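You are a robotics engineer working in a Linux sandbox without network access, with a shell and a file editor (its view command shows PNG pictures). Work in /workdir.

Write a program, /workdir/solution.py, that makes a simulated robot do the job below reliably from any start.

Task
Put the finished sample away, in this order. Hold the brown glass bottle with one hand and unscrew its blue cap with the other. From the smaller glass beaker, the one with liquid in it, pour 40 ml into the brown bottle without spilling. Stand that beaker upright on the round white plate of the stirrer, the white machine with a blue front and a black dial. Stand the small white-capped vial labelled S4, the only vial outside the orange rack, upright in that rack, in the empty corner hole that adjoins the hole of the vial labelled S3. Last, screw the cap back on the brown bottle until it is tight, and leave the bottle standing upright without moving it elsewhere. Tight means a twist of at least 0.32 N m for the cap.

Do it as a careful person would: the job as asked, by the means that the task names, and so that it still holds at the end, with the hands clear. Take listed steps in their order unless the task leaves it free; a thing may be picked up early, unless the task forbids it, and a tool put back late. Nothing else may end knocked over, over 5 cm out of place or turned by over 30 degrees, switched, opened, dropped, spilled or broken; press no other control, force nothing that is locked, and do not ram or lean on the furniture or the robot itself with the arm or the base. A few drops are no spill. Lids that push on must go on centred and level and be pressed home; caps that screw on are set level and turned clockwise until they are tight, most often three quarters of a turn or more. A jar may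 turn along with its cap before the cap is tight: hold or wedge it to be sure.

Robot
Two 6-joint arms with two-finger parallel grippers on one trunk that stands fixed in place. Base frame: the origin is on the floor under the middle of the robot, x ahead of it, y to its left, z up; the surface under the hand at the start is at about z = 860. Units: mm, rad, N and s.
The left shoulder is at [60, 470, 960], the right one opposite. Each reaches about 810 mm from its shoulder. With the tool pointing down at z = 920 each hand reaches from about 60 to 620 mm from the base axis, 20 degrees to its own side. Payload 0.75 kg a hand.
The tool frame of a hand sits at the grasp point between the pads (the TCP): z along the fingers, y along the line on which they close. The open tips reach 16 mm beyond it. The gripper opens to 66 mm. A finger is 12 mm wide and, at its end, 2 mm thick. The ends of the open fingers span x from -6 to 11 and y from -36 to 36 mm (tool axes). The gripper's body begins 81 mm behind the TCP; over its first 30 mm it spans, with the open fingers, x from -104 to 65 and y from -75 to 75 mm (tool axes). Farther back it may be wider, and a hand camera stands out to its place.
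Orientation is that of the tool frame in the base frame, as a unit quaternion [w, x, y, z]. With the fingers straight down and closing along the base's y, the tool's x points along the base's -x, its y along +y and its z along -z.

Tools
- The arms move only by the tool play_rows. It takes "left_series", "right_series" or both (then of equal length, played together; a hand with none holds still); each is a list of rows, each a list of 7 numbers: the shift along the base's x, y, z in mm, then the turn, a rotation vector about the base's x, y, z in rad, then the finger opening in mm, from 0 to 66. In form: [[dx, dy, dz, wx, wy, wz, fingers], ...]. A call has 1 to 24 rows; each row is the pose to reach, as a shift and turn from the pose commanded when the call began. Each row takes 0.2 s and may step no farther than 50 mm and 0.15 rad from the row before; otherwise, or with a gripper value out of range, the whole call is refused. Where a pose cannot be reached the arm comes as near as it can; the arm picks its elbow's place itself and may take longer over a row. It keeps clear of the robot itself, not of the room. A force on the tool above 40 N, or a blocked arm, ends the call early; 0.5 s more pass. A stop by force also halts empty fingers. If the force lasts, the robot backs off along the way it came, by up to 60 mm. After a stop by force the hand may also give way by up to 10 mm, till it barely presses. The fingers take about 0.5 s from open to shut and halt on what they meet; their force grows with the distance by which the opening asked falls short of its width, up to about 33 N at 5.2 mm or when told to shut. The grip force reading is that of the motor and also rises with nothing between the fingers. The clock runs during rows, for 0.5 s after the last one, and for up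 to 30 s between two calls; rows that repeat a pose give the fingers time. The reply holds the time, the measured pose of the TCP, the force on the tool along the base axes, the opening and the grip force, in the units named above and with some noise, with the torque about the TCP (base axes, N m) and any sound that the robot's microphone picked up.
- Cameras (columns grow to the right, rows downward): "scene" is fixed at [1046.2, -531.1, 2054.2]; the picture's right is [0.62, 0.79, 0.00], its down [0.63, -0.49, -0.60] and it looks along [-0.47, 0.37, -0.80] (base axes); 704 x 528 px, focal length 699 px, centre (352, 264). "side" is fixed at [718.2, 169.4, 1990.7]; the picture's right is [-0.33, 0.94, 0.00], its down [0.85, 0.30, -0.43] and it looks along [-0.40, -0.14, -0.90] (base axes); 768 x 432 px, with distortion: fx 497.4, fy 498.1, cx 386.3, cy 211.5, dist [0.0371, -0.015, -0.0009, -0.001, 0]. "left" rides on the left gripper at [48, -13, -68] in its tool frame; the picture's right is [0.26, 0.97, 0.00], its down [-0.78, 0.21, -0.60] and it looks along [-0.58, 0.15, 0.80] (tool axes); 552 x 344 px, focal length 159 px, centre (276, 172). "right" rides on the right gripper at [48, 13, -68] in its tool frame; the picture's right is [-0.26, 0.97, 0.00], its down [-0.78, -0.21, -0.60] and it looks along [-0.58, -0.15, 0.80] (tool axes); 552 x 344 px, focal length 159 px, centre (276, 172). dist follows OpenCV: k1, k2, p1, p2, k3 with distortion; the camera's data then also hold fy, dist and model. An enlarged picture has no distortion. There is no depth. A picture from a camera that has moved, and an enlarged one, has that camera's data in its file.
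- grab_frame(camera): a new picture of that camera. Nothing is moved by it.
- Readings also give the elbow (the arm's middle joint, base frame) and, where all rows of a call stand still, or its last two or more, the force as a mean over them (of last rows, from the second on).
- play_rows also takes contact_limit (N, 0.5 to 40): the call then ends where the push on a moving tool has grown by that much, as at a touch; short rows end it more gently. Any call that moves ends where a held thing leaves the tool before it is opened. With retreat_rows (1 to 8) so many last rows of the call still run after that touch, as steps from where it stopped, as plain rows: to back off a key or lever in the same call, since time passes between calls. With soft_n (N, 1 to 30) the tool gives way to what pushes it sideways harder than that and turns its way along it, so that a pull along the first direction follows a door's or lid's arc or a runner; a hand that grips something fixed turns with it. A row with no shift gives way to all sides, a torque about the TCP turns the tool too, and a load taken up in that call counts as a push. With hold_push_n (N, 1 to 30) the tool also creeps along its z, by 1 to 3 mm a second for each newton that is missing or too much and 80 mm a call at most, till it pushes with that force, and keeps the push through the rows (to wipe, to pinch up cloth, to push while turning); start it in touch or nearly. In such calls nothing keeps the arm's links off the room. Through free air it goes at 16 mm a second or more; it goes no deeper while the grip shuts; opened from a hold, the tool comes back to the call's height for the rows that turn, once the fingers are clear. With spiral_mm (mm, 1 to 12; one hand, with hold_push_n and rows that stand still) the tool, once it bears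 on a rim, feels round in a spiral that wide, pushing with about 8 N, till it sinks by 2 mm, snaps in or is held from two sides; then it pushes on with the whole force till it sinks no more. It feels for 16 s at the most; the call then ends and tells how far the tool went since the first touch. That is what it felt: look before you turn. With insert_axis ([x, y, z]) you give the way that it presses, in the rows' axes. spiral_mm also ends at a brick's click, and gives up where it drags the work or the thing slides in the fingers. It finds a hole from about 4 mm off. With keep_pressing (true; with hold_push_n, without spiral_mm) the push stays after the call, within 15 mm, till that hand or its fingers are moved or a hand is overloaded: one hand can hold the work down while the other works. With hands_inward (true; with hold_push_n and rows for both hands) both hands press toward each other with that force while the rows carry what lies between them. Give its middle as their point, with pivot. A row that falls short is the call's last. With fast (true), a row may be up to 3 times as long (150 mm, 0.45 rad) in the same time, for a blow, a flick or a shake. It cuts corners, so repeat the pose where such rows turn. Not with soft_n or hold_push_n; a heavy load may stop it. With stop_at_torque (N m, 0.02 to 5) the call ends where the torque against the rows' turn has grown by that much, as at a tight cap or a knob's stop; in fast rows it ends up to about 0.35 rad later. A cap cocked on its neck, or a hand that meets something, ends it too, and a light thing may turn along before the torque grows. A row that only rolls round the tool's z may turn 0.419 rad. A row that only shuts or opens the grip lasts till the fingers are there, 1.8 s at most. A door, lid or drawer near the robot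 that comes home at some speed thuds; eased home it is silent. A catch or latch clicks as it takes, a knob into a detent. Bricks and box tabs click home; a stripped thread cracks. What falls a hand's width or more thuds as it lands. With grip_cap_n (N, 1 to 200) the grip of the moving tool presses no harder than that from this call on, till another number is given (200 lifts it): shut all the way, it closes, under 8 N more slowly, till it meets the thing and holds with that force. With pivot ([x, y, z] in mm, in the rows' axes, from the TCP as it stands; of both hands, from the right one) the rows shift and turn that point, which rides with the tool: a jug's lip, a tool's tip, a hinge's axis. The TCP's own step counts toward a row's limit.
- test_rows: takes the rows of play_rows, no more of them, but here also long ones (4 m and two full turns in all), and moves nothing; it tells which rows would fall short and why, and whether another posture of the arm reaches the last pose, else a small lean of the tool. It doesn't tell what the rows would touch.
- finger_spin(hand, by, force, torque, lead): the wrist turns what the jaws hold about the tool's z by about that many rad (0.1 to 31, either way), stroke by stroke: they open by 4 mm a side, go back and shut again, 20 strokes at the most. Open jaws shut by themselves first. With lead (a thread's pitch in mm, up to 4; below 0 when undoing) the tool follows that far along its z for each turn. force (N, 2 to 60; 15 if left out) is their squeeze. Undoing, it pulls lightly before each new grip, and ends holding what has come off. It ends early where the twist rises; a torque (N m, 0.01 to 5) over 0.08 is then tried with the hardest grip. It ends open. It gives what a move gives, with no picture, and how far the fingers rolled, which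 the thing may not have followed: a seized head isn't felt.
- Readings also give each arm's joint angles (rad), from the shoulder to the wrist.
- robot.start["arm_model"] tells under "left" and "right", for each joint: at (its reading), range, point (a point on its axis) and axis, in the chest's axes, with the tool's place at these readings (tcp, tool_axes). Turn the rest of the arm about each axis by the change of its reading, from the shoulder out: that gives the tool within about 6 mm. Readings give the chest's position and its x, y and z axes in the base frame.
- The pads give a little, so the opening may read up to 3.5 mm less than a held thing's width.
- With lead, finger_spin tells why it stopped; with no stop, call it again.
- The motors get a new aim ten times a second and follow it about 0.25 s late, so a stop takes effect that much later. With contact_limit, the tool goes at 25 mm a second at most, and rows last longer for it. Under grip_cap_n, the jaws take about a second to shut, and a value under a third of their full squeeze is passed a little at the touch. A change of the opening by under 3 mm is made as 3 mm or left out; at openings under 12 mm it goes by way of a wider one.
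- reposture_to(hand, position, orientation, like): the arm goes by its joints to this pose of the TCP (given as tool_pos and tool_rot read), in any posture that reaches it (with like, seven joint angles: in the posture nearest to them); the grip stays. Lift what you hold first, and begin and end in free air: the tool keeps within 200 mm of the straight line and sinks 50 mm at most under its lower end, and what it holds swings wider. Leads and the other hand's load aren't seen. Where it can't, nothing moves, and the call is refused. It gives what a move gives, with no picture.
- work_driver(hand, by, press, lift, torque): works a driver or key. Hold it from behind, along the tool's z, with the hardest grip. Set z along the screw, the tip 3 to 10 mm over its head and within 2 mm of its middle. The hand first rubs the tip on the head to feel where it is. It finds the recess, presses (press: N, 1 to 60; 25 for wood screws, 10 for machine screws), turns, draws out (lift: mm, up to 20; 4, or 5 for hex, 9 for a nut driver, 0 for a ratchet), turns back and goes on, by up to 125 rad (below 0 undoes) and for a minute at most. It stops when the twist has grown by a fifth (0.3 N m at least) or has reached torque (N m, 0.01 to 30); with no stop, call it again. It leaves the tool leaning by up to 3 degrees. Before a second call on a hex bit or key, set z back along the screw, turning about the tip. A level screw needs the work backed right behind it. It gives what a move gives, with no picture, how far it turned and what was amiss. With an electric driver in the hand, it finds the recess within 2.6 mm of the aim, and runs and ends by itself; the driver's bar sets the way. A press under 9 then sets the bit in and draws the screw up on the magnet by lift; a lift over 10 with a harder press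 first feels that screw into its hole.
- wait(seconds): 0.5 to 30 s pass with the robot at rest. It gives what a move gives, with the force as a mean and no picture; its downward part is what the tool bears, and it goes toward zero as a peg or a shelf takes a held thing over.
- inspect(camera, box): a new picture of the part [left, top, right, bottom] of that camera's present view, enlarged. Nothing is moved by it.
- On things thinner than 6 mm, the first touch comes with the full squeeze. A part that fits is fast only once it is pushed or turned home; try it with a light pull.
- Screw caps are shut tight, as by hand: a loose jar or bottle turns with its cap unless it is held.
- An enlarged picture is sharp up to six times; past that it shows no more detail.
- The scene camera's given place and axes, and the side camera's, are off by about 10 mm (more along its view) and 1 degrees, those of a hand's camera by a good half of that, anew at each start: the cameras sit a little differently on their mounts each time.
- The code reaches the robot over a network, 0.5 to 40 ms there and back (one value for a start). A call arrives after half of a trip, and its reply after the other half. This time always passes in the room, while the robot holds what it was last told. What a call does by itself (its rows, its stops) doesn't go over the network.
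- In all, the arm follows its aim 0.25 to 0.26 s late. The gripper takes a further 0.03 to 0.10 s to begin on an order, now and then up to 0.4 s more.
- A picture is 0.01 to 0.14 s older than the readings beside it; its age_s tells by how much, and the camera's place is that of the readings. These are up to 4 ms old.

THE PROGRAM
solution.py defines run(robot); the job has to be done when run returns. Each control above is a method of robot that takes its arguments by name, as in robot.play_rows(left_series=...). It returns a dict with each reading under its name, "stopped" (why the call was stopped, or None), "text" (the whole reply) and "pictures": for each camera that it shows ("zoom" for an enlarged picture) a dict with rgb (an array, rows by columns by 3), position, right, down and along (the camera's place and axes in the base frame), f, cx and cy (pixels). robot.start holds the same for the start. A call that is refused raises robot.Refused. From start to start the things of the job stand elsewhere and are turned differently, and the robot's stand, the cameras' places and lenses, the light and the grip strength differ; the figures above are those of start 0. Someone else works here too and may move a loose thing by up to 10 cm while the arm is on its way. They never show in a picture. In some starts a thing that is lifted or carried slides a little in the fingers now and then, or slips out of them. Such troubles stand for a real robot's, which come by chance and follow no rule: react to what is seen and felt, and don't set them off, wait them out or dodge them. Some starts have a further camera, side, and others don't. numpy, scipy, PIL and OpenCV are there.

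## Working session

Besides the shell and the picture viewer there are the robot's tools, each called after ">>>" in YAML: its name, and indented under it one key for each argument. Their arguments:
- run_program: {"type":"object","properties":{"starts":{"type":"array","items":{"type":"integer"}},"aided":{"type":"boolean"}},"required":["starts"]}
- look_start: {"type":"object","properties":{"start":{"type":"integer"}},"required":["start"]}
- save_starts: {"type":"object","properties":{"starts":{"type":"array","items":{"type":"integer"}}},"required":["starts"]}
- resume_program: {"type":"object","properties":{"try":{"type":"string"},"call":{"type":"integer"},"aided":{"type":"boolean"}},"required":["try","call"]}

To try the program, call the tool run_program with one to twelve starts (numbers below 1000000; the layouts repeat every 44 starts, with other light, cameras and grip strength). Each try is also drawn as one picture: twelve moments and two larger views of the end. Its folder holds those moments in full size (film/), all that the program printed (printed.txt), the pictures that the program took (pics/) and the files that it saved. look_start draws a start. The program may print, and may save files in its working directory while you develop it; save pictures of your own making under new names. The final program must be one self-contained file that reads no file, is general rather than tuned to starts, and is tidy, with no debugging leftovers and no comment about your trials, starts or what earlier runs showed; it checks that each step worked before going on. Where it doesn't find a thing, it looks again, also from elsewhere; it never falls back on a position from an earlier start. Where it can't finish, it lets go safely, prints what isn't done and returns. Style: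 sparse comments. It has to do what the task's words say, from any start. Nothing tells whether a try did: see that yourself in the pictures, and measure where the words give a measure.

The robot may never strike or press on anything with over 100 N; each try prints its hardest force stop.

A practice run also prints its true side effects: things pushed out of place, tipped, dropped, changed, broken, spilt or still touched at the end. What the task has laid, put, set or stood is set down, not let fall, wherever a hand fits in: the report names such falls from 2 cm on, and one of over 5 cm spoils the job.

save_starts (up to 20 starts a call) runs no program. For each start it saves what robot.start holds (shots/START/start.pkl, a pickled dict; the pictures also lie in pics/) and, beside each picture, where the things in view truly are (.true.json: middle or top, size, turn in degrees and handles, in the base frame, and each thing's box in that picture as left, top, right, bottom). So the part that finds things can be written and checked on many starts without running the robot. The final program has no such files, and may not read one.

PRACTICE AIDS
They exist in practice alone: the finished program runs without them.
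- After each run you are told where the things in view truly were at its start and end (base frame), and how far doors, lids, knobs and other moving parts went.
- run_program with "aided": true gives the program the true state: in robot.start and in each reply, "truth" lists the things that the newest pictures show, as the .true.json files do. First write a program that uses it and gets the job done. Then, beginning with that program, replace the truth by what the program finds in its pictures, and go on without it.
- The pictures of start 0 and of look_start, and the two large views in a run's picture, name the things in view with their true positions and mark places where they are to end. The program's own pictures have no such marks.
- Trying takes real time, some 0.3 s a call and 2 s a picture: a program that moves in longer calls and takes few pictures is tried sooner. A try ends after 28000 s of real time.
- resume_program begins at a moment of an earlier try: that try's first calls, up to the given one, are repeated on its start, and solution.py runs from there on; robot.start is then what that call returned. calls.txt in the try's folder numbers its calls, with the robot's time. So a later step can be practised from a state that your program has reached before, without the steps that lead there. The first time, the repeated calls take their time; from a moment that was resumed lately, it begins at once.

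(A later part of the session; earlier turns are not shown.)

```bash
cd /workdir; ls -la . src exp dev tools; wc -l src/*.py; cat tools/build.sh; cat dev/harness.py
```

```text
.:
total 128
drwxr-xr-x 12 agent agent  4096 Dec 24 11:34 .
drwxr-xr-x 22 root  root   4096 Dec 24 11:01 ..
drwxr-xr-x  2 agent agent  4096 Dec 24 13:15 __pycache__
drwxr-xr-x  3 agent agent  4096 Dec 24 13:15 dev
drwxr-xr-x  2 agent agent  4096 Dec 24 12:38 exp
drwxr-xr-x  2 agent agent  4096 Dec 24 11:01 pics
drwxr-xr-x 31 agent agent  4096 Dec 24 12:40 runs
drwxr-xr-x 62 agent agent  4096 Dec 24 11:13 shots
-rw-r--r--  1 agent agent 79959 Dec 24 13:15 solution.py
drwxr-xr-x  2 agent agent  4096 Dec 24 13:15 src
drwxr-xr-x  3 agent agent  4096 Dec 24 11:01 start0
drwxr-xr-x  2 agent agent  4096 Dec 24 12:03 tools
drwxr-xr-x  2 agent agent  4096 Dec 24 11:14 v

dev:
total 12780
drwxr-xr-x  3 agent agent     4096 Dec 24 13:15 .
drwxr-xr-x 12 agent agent     4096 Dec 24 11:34 ..
drwxr-xr-x  2 agent agent     4096 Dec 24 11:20 __pycache__
-rw-r--r--  1 agent agent     1543 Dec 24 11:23 an1.py
-rw-r--r--  1 agent agent     1882 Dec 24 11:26 an2.py
-rw-r--r--  1 agent agent      737 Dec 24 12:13 an3.py
-rw-r--r--  1 agent agent     1784 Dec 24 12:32 an4.py
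-rw-r--r--  1 agent agent      154 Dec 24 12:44 an5.py
-rw-r--r--  1 agent agent      802 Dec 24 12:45 an6.py
-rw-r--r--  1 agent agent      492 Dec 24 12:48 an7.py
-rw-r--r--  1 agent agent     2218 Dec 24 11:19 base.py
-rw-r--r--  1 agent agent     2167 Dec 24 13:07 dbg.py
-rw-r--r--  1 agent agent 12545200 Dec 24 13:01 fing.st
-rw-r--r--  1 agent agent     3863 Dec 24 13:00 found.pkl
-rw-r--r--  1 agent agent   193235 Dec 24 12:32 fr.pkl
-rw-r--r--  1 agent agent     2035 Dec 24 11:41 harness.py
-rw-r--r--  1 agent agent     2239 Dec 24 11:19 kin.py
-rw-r--r--  1 agent agent   179057 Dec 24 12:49 layouts.pkl
-rw-r--r--  1 agent agent     4398 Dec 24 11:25 loc.py
-rw-r--r--  1 agent agent     2053 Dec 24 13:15 plan.py
-rw-r--r--  1 agent agent      354 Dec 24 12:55 prep.py
-rw-r--r--  1 agent agent    77198 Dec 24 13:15 prog.py
-rw-r--r--  1 agent agent      917 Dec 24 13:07 t1.py
-rw-r--r--  1 agent agent     1008 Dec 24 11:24 vis.py

exp:
total 60
drwxr-xr-x  2 agent agent 4096 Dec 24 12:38 .
drwxr-xr-x 12 agent agent 4096 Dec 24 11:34 ..
-rw-r--r--  1 agent agent 2761 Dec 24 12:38 d1.py
-rw-r--r--  1 agent agent 1149 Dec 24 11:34 e1.py
-rw-r--r--  1 agent agent 1486 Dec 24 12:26 e10.py
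-rw-r--r--  1 agent agent 1210 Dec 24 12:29 e11.py
-rw-r--r--  1 agent agent  700 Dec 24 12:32 e12.py
-rw-r--r--  1 agent agent 1136 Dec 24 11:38 e2.py
-rw-r--r--  1 agent agent 1219 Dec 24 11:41 e3.py
-rw-r--r--  1 agent agent 1154 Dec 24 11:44 e4.py
-rw-r--r--  1 agent agent 2011 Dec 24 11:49 e5.py
-rw-r--r--  1 agent agent 1316 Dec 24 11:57 e6.py
-rw-r--r--  1 agent agent 1623 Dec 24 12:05 e7.py
-rw-r--r--  1 agent agent 2678 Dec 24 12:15 e8.py
-rw-r--r--  1 agent agent 1294 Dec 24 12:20 e9.py

src:
total 92
drwxr-xr-x  2 agent agent  4096 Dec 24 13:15 .
drwxr-xr-x 12 agent agent  4096 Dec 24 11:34 ..
-rw-r--r--  1 agent agent 14720 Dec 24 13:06 a_core.py
-rw-r--r--  1 agent agent 11699 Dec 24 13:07 b_survey.py
-rw-r--r--  1 agent agent  7525 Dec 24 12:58 c_fit.py
-rw-r--r--  1 agent agent  8479 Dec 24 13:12 d_things.py
-rw-r--r--  1 agent agent  7492 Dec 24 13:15 e_hand.py
-rw-r--r--  1 agent agent  3853 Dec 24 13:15 f_job.py
-rw-r--r--  1 agent agent  9739 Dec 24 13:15 g_bottle.py
-rw-r--r--  1 agent agent  7812 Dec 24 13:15 h_beaker.py
-rw-r--r--  1 agent agent  3844 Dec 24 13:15 i_vial.py

tools:
total 24
drwxr-xr-x  2 agent agent 4096 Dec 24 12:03 .
drwxr-xr-x 12 agent agent 4096 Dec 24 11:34 ..
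-rwxr-xr-x  1 agent agent  289 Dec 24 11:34 build.sh
-rw-r--r--  1 agent agent  514 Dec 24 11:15 mont.py
-rw-r--r--  1 agent agent  747 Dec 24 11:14 tab.py
-rw-r--r--  1 agent agent  933 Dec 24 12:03 tab2.py
  357 src/a_core.py
  214 src/b_survey.py
  159 src/c_fit.py
  190 src/d_things.py
  156 src/e_hand.py
   84 src/f_job.py
  214 src/g_bottle.py
  158 src/h_beaker.py
   80 src/i_vial.py
 1612 total
#!/bin/bash
# build.sh [exp]: with an experiment file -> dev build; without -> final build
cd /workdir
cat src/[a-y]_*.py dev/harness.py > dev/prog.py
if [ -n "$1" ]; then cat dev/prog.py exp/$1.py > solution.py; else cat src/[a-z]_*.py > solution.py; fi
python3 -m py_compile solution.py


import pickle, os, time, sys
np.set_printoptions(precision=1,suppress=True,linewidth=200)
class Log:
    def __init__(s,robot):
        s.r=robot; s.start=robot.start; s.Refused=robot.Refused; s.n=0; s.last=robot.start; s.truth={}
        s.add('start',{},robot.start)
    def add(s,n,kw,o):
        o2=dict(o); o2['pictures']={c:{k:v for k,v in p.items() if k!='rgb'} for c,p in o.get('pictures',{}).items()}
        for t in o.get('truth',[]): s.truth[t['name']]=t
        with open('log.pkl','ab') as f: pickle.dump(dict(call=n,kw=kw,out=o2,n=s.n),f)
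    def __getattr__(s,n):
        if n.startswith('__'): raise AttributeError(n)
        def f(**kw):
            o=getattr(s.r,n)(**kw); s.n+=1; s.add(n,kw,o)
            if 'left_tool_pos' in o: s.last=o
            return o
        return f
class _P(pickle.Pickler):
    def persistent_id(s,o):
        if isinstance(o,Log): return 'robot'
        if isinstance(o,type) and o.__name__ in globals() and globals()[o.__name__] is o and o.__module__==__name__: return 'cls:'+o.__name__
class _U(pickle.Unpickler):
    def persistent_load(s,i): return s.robot if i=='robot' else globals()[i[4:]]
def save(r,name,obj):
    with open(name+'.st','wb') as f: _P(f).dump((r.n,obj))
    print('saved',name,'at call',r.n)
def restore(r,path):
    with open('/workdir/runs/'+path+'.st' if path[0]!='/' else path,'rb') as f:
        u=_U(f); u.robot=r; n,obj=u.load()
    if r is not None: r.n=n
    return obj
def keep(name,view):
    with open(name+'.vw','wb') as f: _P(f).dump((0,view))
def shot(name,view): cv2.imwrite(name+'.png',view.rgb[...,::-1]); keep(name,view)
def tr(r,*names):
    r.grab_frame(camera='scene')
    return ' '.join('%s %s y%d t%d'%(n[:6],[int(x) for x in r.truth[n]['centre']],r.truth[n]['yaw'],r.truth[n]['tilt']) for n in names)
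def ft(a): return np.r_[a.reply[a.side+'_ft_force']],'T%+.2f'%a.reply[a.side+'_ft_torque'][2]
def extra(o): return [l for l in o['text'].split('\n') if not l.startswith(('left_','right_','chest','t:')) and 'joints allow' not in l]
```

```bash
cd /workdir; cat src/a_core.py src/b_survey.py
```

```text
"""Put the finished sample away: open the bottle, pour, stow beaker and vial, close the bottle.

Units are mm, rad, N and ml. The arms are first calibrated against the bench top.
"""
import copy

import cv2
import numpy as np
from scipy.ndimage import map_coordinates
from scipy.optimize import least_squares
from scipy.spatial import cKDTree
from scipy.spatial.transform import Rotation

BENCH = 860.0
UP = np.array([0.0, 0.0, 1.0])
OPEN = 66.0


class Failed(Exception):
    """A step could not be done."""


def turn(vector):
    return Rotation.from_rotvec(vector).as_matrix()


def turn_of(matrix):
    return Rotation.from_matrix(matrix).as_rotvec()


def rot_y(a):
    c, s = np.cos(a), np.sin(a)
    return np.array([[c, 0, s], [0, 1, 0], [-s, 0, c]])


def rot_z(a):
    c, s = np.cos(a), np.sin(a)
    return np.array([[c, -s, 0], [s, c, 0], [0, 0, 1]])


def facing(heading, pitch, roll=0.0):
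    """Tool axes for fingers that point along heading, pitch below level."""
    return rot_z(heading) @ rot_y(np.pi / 2 + pitch) @ rot_z(roll)


def norm(v):
    return float(np.linalg.norm(v))


def unit(v):
    return np.asarray(v, float) / norm(v)


def wrap(a):
    return (a + np.pi) % (2 * np.pi) - np.pi


def bearing(v):
    return float(np.arctan2(v[1], v[0]))


def level(a):
    return np.array([np.cos(a), np.sin(a), 0.0])


def at(xy, height):
    return np.array([xy[0], xy[1], BENCH + height])


def apart(a, b):
    return norm(np.subtract(a[:2], b[:2]))


class View:
    """A picture with its pinhole camera."""

    def __init__(self, picture):
        self.rgb = picture['rgb']
        self.f = picture['f']
        self.centre = np.array([picture['cx'], picture['cy']], float)
        self.p = np.array(picture['position'], float)
        u, _, v = np.linalg.svd(np.array([picture[k] for k in ('right', 'down', 'along')], float).T)
        self.R = u @ v
        self.signals = {}

    def signal(self, make):
        if make not in self.signals:
            self.signals[make] = make(self.rgb)
        return self.signals[make]

    def placed(self, R, p):
        view = copy.copy(self)
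        view.R, view.p = R, p
        return view

    def shifted(self, x):
        return self.placed(turn(x[3:]) @ self.R, self.p + x[:3])

    def depth(self, points):
        return (np.asarray(points, float) - self.p) @ self.R[:, 2]

    def project(self, points):
        d = (np.asarray(points, float) - self.p) @ self.R
        return self.centre + self.f * d[..., :2] / np.maximum(d[..., 2:], 1e-3)

    def ray(self, uv):
        d = (np.asarray(uv, float) - self.centre) / self.f
        return np.concatenate([d, np.ones(d.shape[:-1] + (1,))], -1) @ self.R.T

    def hit(self, uv, height=0.0):
        d = self.ray(uv)
        return self.p + d * ((BENCH + height - self.p[2]) / d[..., 2:])

    def inside(self, uv, margin=0):
        h, w = self.rgb.shape[:2]
        return (uv[..., 0] > margin) & (uv[..., 0] < w - margin) & (uv[..., 1] > margin) & (uv[..., 1] < h - margin)

    def sample(self, image, uv):
        uv = (uv - 0.5).astype(np.float32)
        return cv2.remap(image, uv[..., 0], uv[..., 1], cv2.INTER_LINEAR, borderMode=cv2.BORDER_REPLICATE)


class Arm:
    """One arm: kinematics, calibration and moves that allow for the joints' friction."""

    UPPER, UPPER_LEAN, FORE, HAND = 305.85, 0.196, 300.0, 199.8
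    JOINTS = [0, 1, 3, 4, 5, 6]
    PLAY = np.array([0.0025, 0.018, 0.008, 0.002, 0.003, 0.002])
    LEAST_BEND = 0.42

    def __init__(self, robot, side):
        self.robot, self.side = robot, side
        start = robot.start
        model = start['arm_model'][side]
        self.base = np.add(start['chest position'], model['point'][1])
        self.sign = np.array([1.0] * 6 if side == 'right' else [-1.0, 1, 1, -1, 1, -1])
        self.limits = np.array(model['range'])[self.JOINTS].T
        self.error = np.zeros(15)
        self.camera_error, self.camera_spread = np.zeros(6), np.array([5, 5, 6, 0.008, 0.008, 0.008])
        self.lag = np.zeros(6)
        self.grip = OPEN
        self.read(start)
        R, p = self.forward(self.q)
        camera = View(start['pictures'][side])
        self.mount = R.T @ camera.R, R.T @ (camera.p - p)
        self.frame = camera.rgb.shape[1::-1], camera.f, camera.centre

    def chain(self, q):
        waist = rot_z(q[0])
        elbow = self.base + (waist @ rot_y(q[1] + self.UPPER_LEAN))[:, 2] * self.UPPER
        fore = waist @ rot_y(q[1] + q[2])
        wrist = elbow + fore[:, 2] * self.FORE
        rolled = fore @ rot_z(q[3])
        R = rolled @ rot_y(q[4]) @ rot_z(q[5])
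        axes = np.array([UP, waist[:, 1], waist[:, 1], fore[:, 2], rolled[:, 1], R[:, 2]])
        return R, wrist + R[:, 2] * self.HAND, axes, np.array([self.base, self.base, elbow, wrist, wrist, wrist])

    def forward(self, q):
        return self.chain(q)[:2]

    def jacobian(self, q):
        _, p, axes, points = self.chain(q)
        return np.vstack([np.cross(axes, p - points).T, axes.T])

    def levers(self, q):
        """How far upper arm, forearm and hand stand out from the shoulder's plumb line, each up to 1."""
        R, _, axes, _ = self.chain(q)
        out = np.cross(R[:, 2], -UP)
        return np.sin(q[1] + self.UPPER_LEAN), np.sin(q[1] + q[2]), axes @ out

    def sag(self, q):
        upper, fore, hand = self.levers(q)
        return 1e-3 * np.array([0, 18 * upper + 13 * fore + 5 * hand[1], 4 * fore + 2 * hand[2], 0, 5 * hand[4], 0])

    def offsets(self, q, error=None):
        e = self.error if error is None else error
        upper, fore, hand = self.levers(q)
        return e[:6] + [0, e[12] * (upper + 0.7 * fore), e[13] * fore, e[14] * hand[3], e[14] * hand[4], 0]

    def pose(self, q=None, error=None):
        """True axes and place of the tool at these joint readings."""
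        q = self.q if q is None else q
        return self.forward(q + self.offsets(q, error))

    def eye(self, q=None, error=None):
        e = self.error if error is None else error
        R, p = self.pose(q, e)
        return R @ turn(e[9:12]) @ self.mount[0], p + R @ (self.mount[1] + e[6:9])

    def balls(self, q):
        """Balls (x, y, z, radius) that roughly cover the arm."""
        R, p, _, joints = self.chain(q)
        nodes = np.c_[[self.base - 100 * UP, self.base, joints[2], joints[3], p - 130 * R[:, 2], p - 90 * R[:, 2], p],
                      [60, 50, 40, 40, 40, 75, 20]]
        return np.vstack([np.linspace(a, b, n) for a, b, n in zip(nodes, nodes[1:], (2, 7, 7, 2, 1, 4))])

    def hides(self, eye, points, q=None):
        """Which points the arm hides from an eye."""
        balls = self.balls(self.q if q is None else q)
        rays = np.reshape(points, (-1, 3)) - eye
        length = np.linalg.norm(rays, axis=1, keepdims=True)
        along = rays / length @ (balls[:, :3] - eye).T
        return np.any((((balls[:, :3] - eye) ** 2).sum(1) - along ** 2 < balls[:, 3] ** 2) & (along < length), axis=1)

    def stretch(self, q):
        return norm(self.chain(q)[3][3] - self.base)

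    def solve(self, R, p, near=None):
        """Joint readings that truly put the tool at this pose, or None."""
        w = p - R[:, 2] * self.HAND - self.base
        out = np.hypot(w[0], w[1])
        c = (w @ w - self.UPPER ** 2 - self.FORE ** 2) / (2 * self.UPPER * self.FORE)
        if not -1 < c < np.cos(self.LEAST_BEND - self.UPPER_LEAN):
            return None
        bend = np.arccos(c)
        lean = np.arctan2(out, w[2]) - np.arctan2(self.FORE * np.sin(bend), self.UPPER + self.FORE * np.cos(bend))
        M = (rot_z(bearing(w)) @ rot_y(lean + bend)).T @ R
        found = []
        for s in (1, -1):
            q = np.array([bearing(w), lean - self.UPPER_LEAN, bend + self.UPPER_LEAN, np.arctan2(s * M[1, 2], s * M[0, 2]),
                          s * np.arccos(np.clip(M[2, 2], -1, 1)), np.arctan2(s * M[2, 1], -s * M[2, 0])])
            q -= self.offsets(q - self.offsets(q))
            if np.all(q > self.limits[0] + 0.03) and np.all(q < self.limits[1] - 0.03):
                found.append(q)
        return min(found, key=lambda q: abs(q[3]) if near is None else np.abs(q - near).sum(), default=None)

    def read(self, reply):
        self.reply = reply
        self.width = reply[self.side + '_grip_width']
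        q = np.array(reply[self.side + '_joint angles'])[self.JOINTS] * self.sign
        _, p, axes, points = self.chain(q)
        at_elbow = np.zeros((3, 6))
        at_elbow[:, :2] = np.cross(axes[:2], points[2] - self.base).T
        A = np.vstack([self.jacobian(q)[:3] / 0.15, at_elbow / 0.15, np.eye(6) / 6e-4])
        b = np.r_[(reply[self.side + '_tool_pos'] - p) / 0.15, (reply[self.side + '_elbow'] - points[2]) / 0.15, np.zeros(6)]
        self.q = q + np.linalg.lstsq(A, b, rcond=None)[0]

    def play(self, aims, grip=None, **options):
        """Send motor aims (joint space) as rows; gives why it stopped, or None."""
        self.grip = self.grip if grip is None else float(np.clip(grip, 0, OPEN))
        while len(aims):
            last = self.q + self.lag
            R0, p0 = Ra, pa = self.forward(last - self.sag(last))
            rows = []
            while len(aims) and len(rows) < 24:
                share = 1.0
                while True:
                    aim = last + share * (aims[0] - last)
                    R, p = self.forward(aim - self.sag(aim))
                    if norm(p - pa) < 48 and norm(turn_of(R @ Ra.T)) < 0.145:
                        break
                    share *= 0.7
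                aims = aims[1:] if share == 1 else aims
                last, Ra, pa = aim, R, p
                rows.append([float(v) for v in (*(p - p0), *turn_of(R @ R0.T), self.grip)])
            self.read(self.robot.play_rows(**{self.side + '_series': rows}, **options))
            self.lag = np.clip(last - self.q, -self.PLAY, self.PLAY)
            if self.reply['stopped']:
                self.lag = np.clip(self.sag(self.q), -self.PLAY, self.PLAY)
                return self.reply['stopped']
        return None

    def follow(self, path, rest=0, **options):
        """Pass through joint readings, one a row, leading each joint by its friction."""
        aims, lag, last = [], self.lag, self.q
        for q in path:
            lag = np.clip(lag + 6 * (q - last), -self.PLAY, self.PLAY)
            aims.append(q + lag)
            last = q
        return self.play(aims + aims[-1:] * rest, **options)

    @staticmethod
    def eased(rows):
        """Shares of a way that takes this many rows at full speed, with a soft start and stop."""
        n = int(np.ceil(rows)) + (3 if rows > 1 else 1)
        k = np.arange(n)
        speed = np.minimum(1, np.minimum((k + 1) / 2.5, (n - k - 0.5) / 3))
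        return np.cumsum(speed) / speed.sum()

    def swing(self, goal, speed=180.0, **options):
        """Go to joint readings by the joints."""
        poses = [self.forward(self.q + s * (goal - self.q)) for s in np.linspace(0, 1, 9)]
        way = max(max(norm(b[1] - a[1]), 300 * norm(turn_of(b[0] @ a[0].T))) for a, b in zip(poses, poses[1:])) * 8
        way = max(way, 150 * np.abs(goal - self.q).max())
        return self.follow([self.q + s * (goal - self.q) for s in self.eased(way / (0.2 * speed))], **options)

    def trace(self, poses, q=None):
        """Joint readings along true poses, or None where one is out of reach."""
        path = []
        for R, p in poses:
            q = self.solve(R, p, q)
            if q is None:
                return None
            path.append(q)
        return path

    def line(self, R, p, speed=100.0, **options):
        """Go straight to a true pose."""
        R0, p0 = self.pose()
        w = turn_of(R @ R0.T)
        way = max(norm(p - p0), 200 * norm(w))
        path = self.trace([(turn(s * w) @ R0, p0 + s * (p - p0)) for s in self.eased(way / (0.2 * speed))], self.q)
        if path is None or np.abs(np.diff([self.q] + path, axis=0)).max() > 0.5:
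            goal = self.solve(R, p, self.q)
            if goal is None:
                raise Failed(f'the {self.side} hand does not reach {np.round(p)}')
            return self.swing(goal, speed, **options)
        return self.follow(path, **options)

    def nudge(self, R, p, slack, tilt, point, rows=2, **options):
        """Bring a point of the tool to its place at this pose. Shoulder and elbow stick, so they move only if they must."""
        Rn, pn = self.pose()
        J = self.jacobian(self.q + self.offsets(self.q))
        J[:3] += np.cross(J[3:].T, Rn @ point).T
        scale = np.r_[slack, [tilt] * 3]
        A, b = J / scale[:, None], np.r_[p + R @ point - pn - Rn @ point, turn_of(R @ Rn.T)] / scale
        for free in ([0, 3, 4, 5], [0, 2, 3, 4, 5], [0, 1, 3, 4, 5], list(range(6))):
            step = np.zeros(6)
            step[free] = np.linalg.solve(A[:, free].T @ A[:, free] + 100 * np.eye(len(free)), A[:, free].T @ b)
            if norm(b - A @ step) < 0.8:
                break
        lag = np.where(np.abs(step) > 4e-4, np.sign(step) * self.PLAY, self.lag)
        lag[1:3] = np.where(step[1:3] == 0, 0.3 * self.lag[1:3], lag[1:3])
        return self.play([self.q + s * step + lag for s in np.arange(1, rows + 1) / rows], **options)

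    def settle(self, R, p, across=0.7, height=2.0, tilt=0.02, point=np.zeros(3), tries=6):
        """Correct the rest error of a point of the tool."""
        for _ in range(tries):
            Rn, pn = self.pose()
            miss = p + R @ point - pn - Rn @ point
            if norm(miss[:2]) < across and abs(miss[2]) < height and norm(turn_of(R @ Rn.T)) < tilt:
                return True
            self.nudge(R, p, [across / 3, across / 3, height], tilt, point)
        return False

    def fingers(self, width, rest=1, **options):
        return self.play([self.q + self.lag] * (1 + rest), grip=width, **options)

    def look(self, target=None, radius=None):
        """A picture from the hand, enlarged round a target if one is given."""
        (w, h), f, centre = self.frame
        R, p = self.eye()
        box = [0, 0, w, h] if target is None else box_round((target - p) @ R, radius, f, centre, w, h)
        view = View(self.robot.inspect(camera=self.side, box=box)['pictures']['zoom']).placed(R, p)
        view.q = self.q.copy()
        return view


def box_round(d, radius, f, centre, w, h):
    """Part of a w by h picture that shows a ball at d (camera axes)."""
    if d[2] < 20:
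        return [0, 0, w, h]
    uv = centre + f * d[:2] / d[2]
    half_h = float(np.clip(radius * f * norm(d) / d[2] ** 2, h / 12, h / 2))
    half = np.array([half_h * w / h, half_h])
    uv = np.clip(uv, half, [w, h] - half)
    return [int(round(v)) for v in (*(uv - half), *(uv + half))]


class Bench:
    """Map of the bench top from the scene camera; hand pictures matched to it calibrate cameras and arms."""

    AREA = (240.0, 720.0, -620.0, 480.0)
    SCENE_SPREAD = [8, 8, 12, 0.015, 0.015, 0.015]
    JOINT_SPREAD = [0.02, 0.015, 0.015, 0.06, 0.05, 0.06]
    SAG_SPREAD = [0.004, 0.004, 0.006]
    # x, y towards the arm's side, height, swerve, pitch, roll
    TOUR = [(340, 330, 270, 0.0, 1.95, 0.0), (330, 190, 250, 0.2, 1.65, 1.3), (380, 150, 250, -0.2, 1.5, -1.4),
            (400, 60, 250, 0.0, 0.6, -2.6), (420, 0, 250, 0.3, 0.2, -1.9), (400, 100, 240, 0.0, 1.1, 0.0),
            (420, 20, 250, -0.3, 0.4, 1.9), (400, -100, 250, 0.15, 0.7, 2.9), (470, 80, 240, 0.15, 0.85, 2.9),
            (380, 250, 250, 0.2, 0.9, 2.6), (330, 420, 230, 0.1, 1.1, 2.8)]

    def __init__(self, robot, arms):
        self.robot, self.arms = robot, arms
        self.given = View(robot.start['pictures']['scene'])
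        self.error = np.zeros(6)
        self.sightings = []
        x0, x1, y0, y1 = self.AREA
        x, y = np.meshgrid(np.arange(x0, x1), np.arange(y0, y1), indexing='ij')
        self.grid = np.dstack([x, y, np.full_like(x, BENCH)])
        self.pixels = self.given.project(self.grid)

    def scene(self):
        return self.given.shifted(self.error)

    def zoom(self, target, radius):
        """An enlarged picture from the scene camera."""
        scene = self.scene()
        h, w = scene.rgb.shape[:2]
        box = box_round((target - scene.p) @ scene.R, radius, scene.f, scene.centre, w, h)
        return View(self.robot.inspect(camera='scene', box=box)['pictures']['zoom']).placed(scene.R, scene.p)

    def mosaic(self, scale=3):
        """The scene camera's view of the bench, put together from enlarged pictures."""
        view = self.scene()
        h, w = view.rgb.shape[:2]
        wanted = view.project(self.grid[30:400:20, 150:900:20].reshape(-1, 3))
        whole = self.robot.inspect(camera='scene', box=[0, 0, w, h])['pictures']['zoom']['rgb']
        rgb = cv2.resize(whole, None, fx=scale, fy=scale, interpolation=cv2.INTER_CUBIC)
        view.f, view.centre = view.f * scale, view.centre * scale
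        for i, j in np.ndindex(scale, scale):
            box = [i * w // scale, j * h // scale, -(-(i + 1) * w // scale), -(-(j + 1) * h // scale)]
            if np.all((wanted > box[:2]) & (wanted < box[2:]), axis=1).sum() < 8:
                continue
            tile = View(self.robot.inspect(camera='scene', box=box)['pictures']['zoom'])
            k = view.f / tile.f
            shift = view.centre - k * tile.centre + 0.5 * (k - 1)
            rgb = cv2.warpAffine(tile.rgb, np.array([[k, 0, shift[0]], [0, k, shift[1]]]), rgb.shape[1::-1],
                                 dst=rgb, borderMode=cv2.BORDER_TRANSPARENT)
        view.rgb = rgb
        return view

    def flatten(self, view):
        """Fine texture of the bench as seen from straight above at 1 mm a pixel, and where it is valid."""
        uv = view.project(self.grid)
        blur = ((self.grid - view.p) ** 2).sum(2) / (view.p[2] - BENCH) / view.f
        valid = view.inside(uv, 1) & (view.depth(self.grid) > 10) & (blur < 5)
        valid = cv2.erode(valid.astype(np.uint8), np.ones((9, 9), np.uint8))
        grey = np.log(view.rgb.astype(np.float32).mean(2) + 8)
        flat = view.sample(cv2.GaussianBlur(grey, (0, 0), 0.5), uv)
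        fine = cv2.GaussianBlur(flat, (0, 0), 1.2) - cv2.GaussianBlur(flat, (0, 0), 7)
        return np.clip(fine, -0.5, 0.3) * valid, valid

    def draw(self):
        self.overview = self.mosaic()
        self.map, valid = self.flatten(self.overview)
        grain = cv2.cornerMinEigenVal(cv2.GaussianBlur(self.map, (0, 0), 1), 15)
        grain *= cv2.erode(valid, np.ones((21, 21), np.uint8))
        peaks = (grain == cv2.dilate(grain, np.ones((17, 17), np.uint8))) & (grain > np.percentile(grain[valid > 0], 60))
        self.marks = np.argwhere(peaks)

    def match(self, view, half, reach, least):
        """Marks found again in a view: their numbers, pixels, weights (2 by 2) and scores."""
        flat, valid = self.flatten(view)
        pad = half + reach
        flat, drawn = np.pad(flat, pad), np.pad(self.map, pad)
        valid = cv2.dilate(valid, np.ones((reach, reach), np.uint8))
        found = []
        for n, (i, j) in enumerate(self.marks):
            if not valid[i, j]:
                continue
            patch = drawn[i + reach:i + pad + half + 1, j + reach:j + pad + half + 1]
            s = cv2.matchTemplate(flat[i:i + 2 * pad + 1, j:j + 2 * pad + 1], patch, cv2.TM_CCOEFF_NORMED)
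            a, b = np.unravel_index(s.argmax(), s.shape)
            if s[a, b] < least or min(a, b) < 1 or max(a, b) >= 2 * reach:
                continue
            s = s[a - 1:a + 2, b - 1:b + 2].astype(float)
            mixed = (s[2, 0] + s[0, 2] - s[0, 0] - s[2, 2]) / 4
            curve = np.array([[2 * s[1, 1] - s[0, 1] - s[2, 1], mixed], [mixed, 2 * s[1, 1] - s[1, 0] - s[1, 2]]])
            sharp, ways = np.linalg.eigh(curve)
            if sharp[0] < 1e-4:
                continue
            fine = np.linalg.solve(curve, [(s[2, 1] - s[0, 1]) / 2, (s[1, 2] - s[1, 0]) / 2])
            if np.abs(fine).max() < 1.5:
                place = self.grid[i, j] + [a - reach + fine[0], b - reach + fine[1], 0]
                found.append((n, view.project(place), (ways * np.sqrt(sharp / sharp[1])).T, s[1, 1]))
        return [np.array(column) for column in zip(*found)] if len(found) >= 6 else None

    def register(self, arm, view, reach):
        """Match a hand picture to the map and keep what fits one camera pose."""
        x, rng = np.zeros(6), np.random.default_rng(0)
        spread = np.array([20, 20, 20, 0.07, 0.07, 0.07])
        for half, far, least, noise in ((32, reach, 0.4, 4), (22, 10, 0.55, 1.5), (16, 4, 0.65, 0.5)):
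            found = self.match(view.shifted(x), half, far, least)
            if found is None:
                return False
            which, uv, weight, score = found
            places = self.grid[tuple(self.marks[which].T)]

            def misses(y):
                return np.einsum('nij,nj->ni', weight, (view.shifted(y).hit(uv) - places)[:, :2]).ravel()

            if half == 32:
                now = misses(x)
                J = np.array([misses(0.01 * d) - now for d in np.diag(spread)]).T * 100
                guesses = []
                for _ in range(300):
                    k = 2 * rng.choice(len(which), 3, replace=False)
                    A = J[np.r_[k, k + 1]]
                    y = np.linalg.solve(A.T @ A + 5 * np.eye(6), -A.T @ now[np.r_[k, k + 1]])
                    guesses.append((score @ np.exp(-((now + J @ y).reshape(-1, 2) ** 2).sum(1) / 32), y))
                x = max(guesses, key=lambda guess: guess[0])[1] * spread
            x = least_squares(lambda y: np.r_[misses(y) / noise, y / spread], x, loss='cauchy', x_scale=spread).x
        good = np.linalg.norm(misses(x).reshape(-1, 2), axis=1) < 1.2
        if good.sum() < max(8, 0.6 * len(good)):
            return False
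        self.sightings.append((arm, view, self.pixels[tuple(self.marks[which[good]].T)], uv[good], weight[good]))
        return True

    def adjust(self):
        """Fit the scene camera's and both arms' errors to all sightings; gives each sighting's misfit."""
        if not self.sightings:
            return []
        spread = np.concatenate([self.SCENE_SPREAD] + [np.r_[self.JOINT_SPREAD, a.camera_spread, self.SAG_SPREAD] for a in self.arms])
        prior = np.concatenate([np.zeros(6)] + [np.r_[np.zeros(6), a.camera_error, np.zeros(3)] for a in self.arms])
        part = {self.arms[0]: slice(6, 21), self.arms[1]: slice(21, 36)}

        def misses(x):
            scene = self.given.shifted(x[:6])
            return [np.einsum('nij,nj->ni', weight,
                              (view.placed(*arm.eye(view.q, x[part[arm]])).hit(uv) - scene.hit(pixels))[:, :2]).ravel()
                    for arm, view, pixels, uv, weight in self.sightings]

        x = np.r_[self.error, self.arms[0].error, self.arms[1].error]
        x = least_squares(lambda y: np.r_[softened(np.concatenate(misses(y)) / 1.2), (y - prior) / spread], x,
                          x_scale=spread, max_nfev=8).x
        self.error = x[:6]
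        scene = self.scene()
        self.grid = scene.hit(self.pixels)
        self.overview = self.overview.placed(scene.R, scene.p)
        for arm in self.arms:
            arm.error = x[part[arm]]
        return [float(np.sqrt(np.mean(m ** 2))) for m in misses(x)]

    def parking(self, arm):
        """Joint readings at which the arm is out of the way and hides least from the scene camera."""
        wanted, eye = self.grid[50:300:20, 200:800:20], self.scene().p
        places = [(abs(a), arm.solve(facing(a, 1.4), at(arm.base + 250 * level(a), 330)))
                  for a in np.sign(arm.base[1]) * np.arange(0, 1.8, 0.35)]
        return min(places, key=lambda place: arm.hides(eye, wanted, place[1]).mean() + 0.01 * place[0])[1]

    def tour(self, arm):
        """Joint readings from which a hand sees the bench from many sides."""
        side = np.sign(arm.base[1])
        stops = []
        for x, y, height, swerve, pitch, roll in self.TOUR:
            p = at((x, side * y), height)
            stops.append(arm.solve(facing(bearing(p - arm.base) + side * swerve, pitch, side * roll), p))
        return [q for q in stops if q is not None]

    def calibrate(self, arm, views):
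        """Find an arm's errors from its pictures."""
        sight_fingers(arm, views)
        for last_round in (False, True):
            for view in views:
                used = [s[1].q for s in self.sightings if s[0] is arm]
                if not any(q is view.q for q in used):
                    reach = 55 if len(used) < 3 else 12 if last_round else 25
                    if self.register(arm, view.placed(*arm.eye(view.q)), reach):
                        self.adjust()
            misfits = self.adjust()
            while max(misfits, default=0) > 1.5:
                del self.sightings[np.argmax(misfits)]
                misfits = self.adjust()
        return sum(s[0] is arm for s in self.sightings) >= 5


def softened(misses):
    return misses * np.sqrt(2 / (1 + np.sqrt(1 + misses ** 2)))


def sight_fingers(arm, views):
    """Find how the camera sits on the hand from the outline of the open fingers."""
    grey = np.percentile([view.rgb.mean(2) for view in views], 75, axis=0).astype(np.float32)
    grey = cv2.resize(grey, None, fx=3, fy=3, interpolation=cv2.INTER_CUBIC)
    dark = (grey < np.percentile(grey, [8, 65]).mean()).astype(np.uint8)
    outside = cv2.distanceTransform(1 - dark, cv2.DIST_L2, 5) - cv2.distanceTransform(dark, cv2.DIST_L2, 5)
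    outside = cv2.GaussianBlur(outside / 3, (0, 0), 3).astype(float)
    finger = np.vstack([np.linspace([2.1, 33, 15.5], [5.3, 33, 15.5], 3), np.linspace([-3.1, 33.6, 9.9], [-19.3, 38, -35], 9),
                        np.linspace([9.2, 37.7, 11.1], [14.7, 48.6, -15], 7)])
    outline, camera = np.vstack([finger, finger * [1, -1, 1]]), views[0].placed(*arm.mount)

    def misses(x):
        return map_coordinates(outside, (3 * camera.shifted(x).project(outline) - 0.5).T[::-1], order=1, mode='nearest')

    spread = np.array([6, 6, 6, 0.008, 0.008, 0.008])
    x = min((np.r_[3.0 * np.array(k) - 12, 0, 0, 0] for k in np.ndindex(9, 9, 9)), key=lambda x: np.abs(misses(x)).mean())
    x = least_squares(lambda y: np.r_[2 * misses(y), y / spread], x, x_scale=spread).x
    if misses(x).std() < 0.5:
        arm.error[6:12] = x
        arm.camera_error, arm.camera_spread = x, np.array([0.3, 0.3, 0.3, 0.003, 0.003, 0.003])
```

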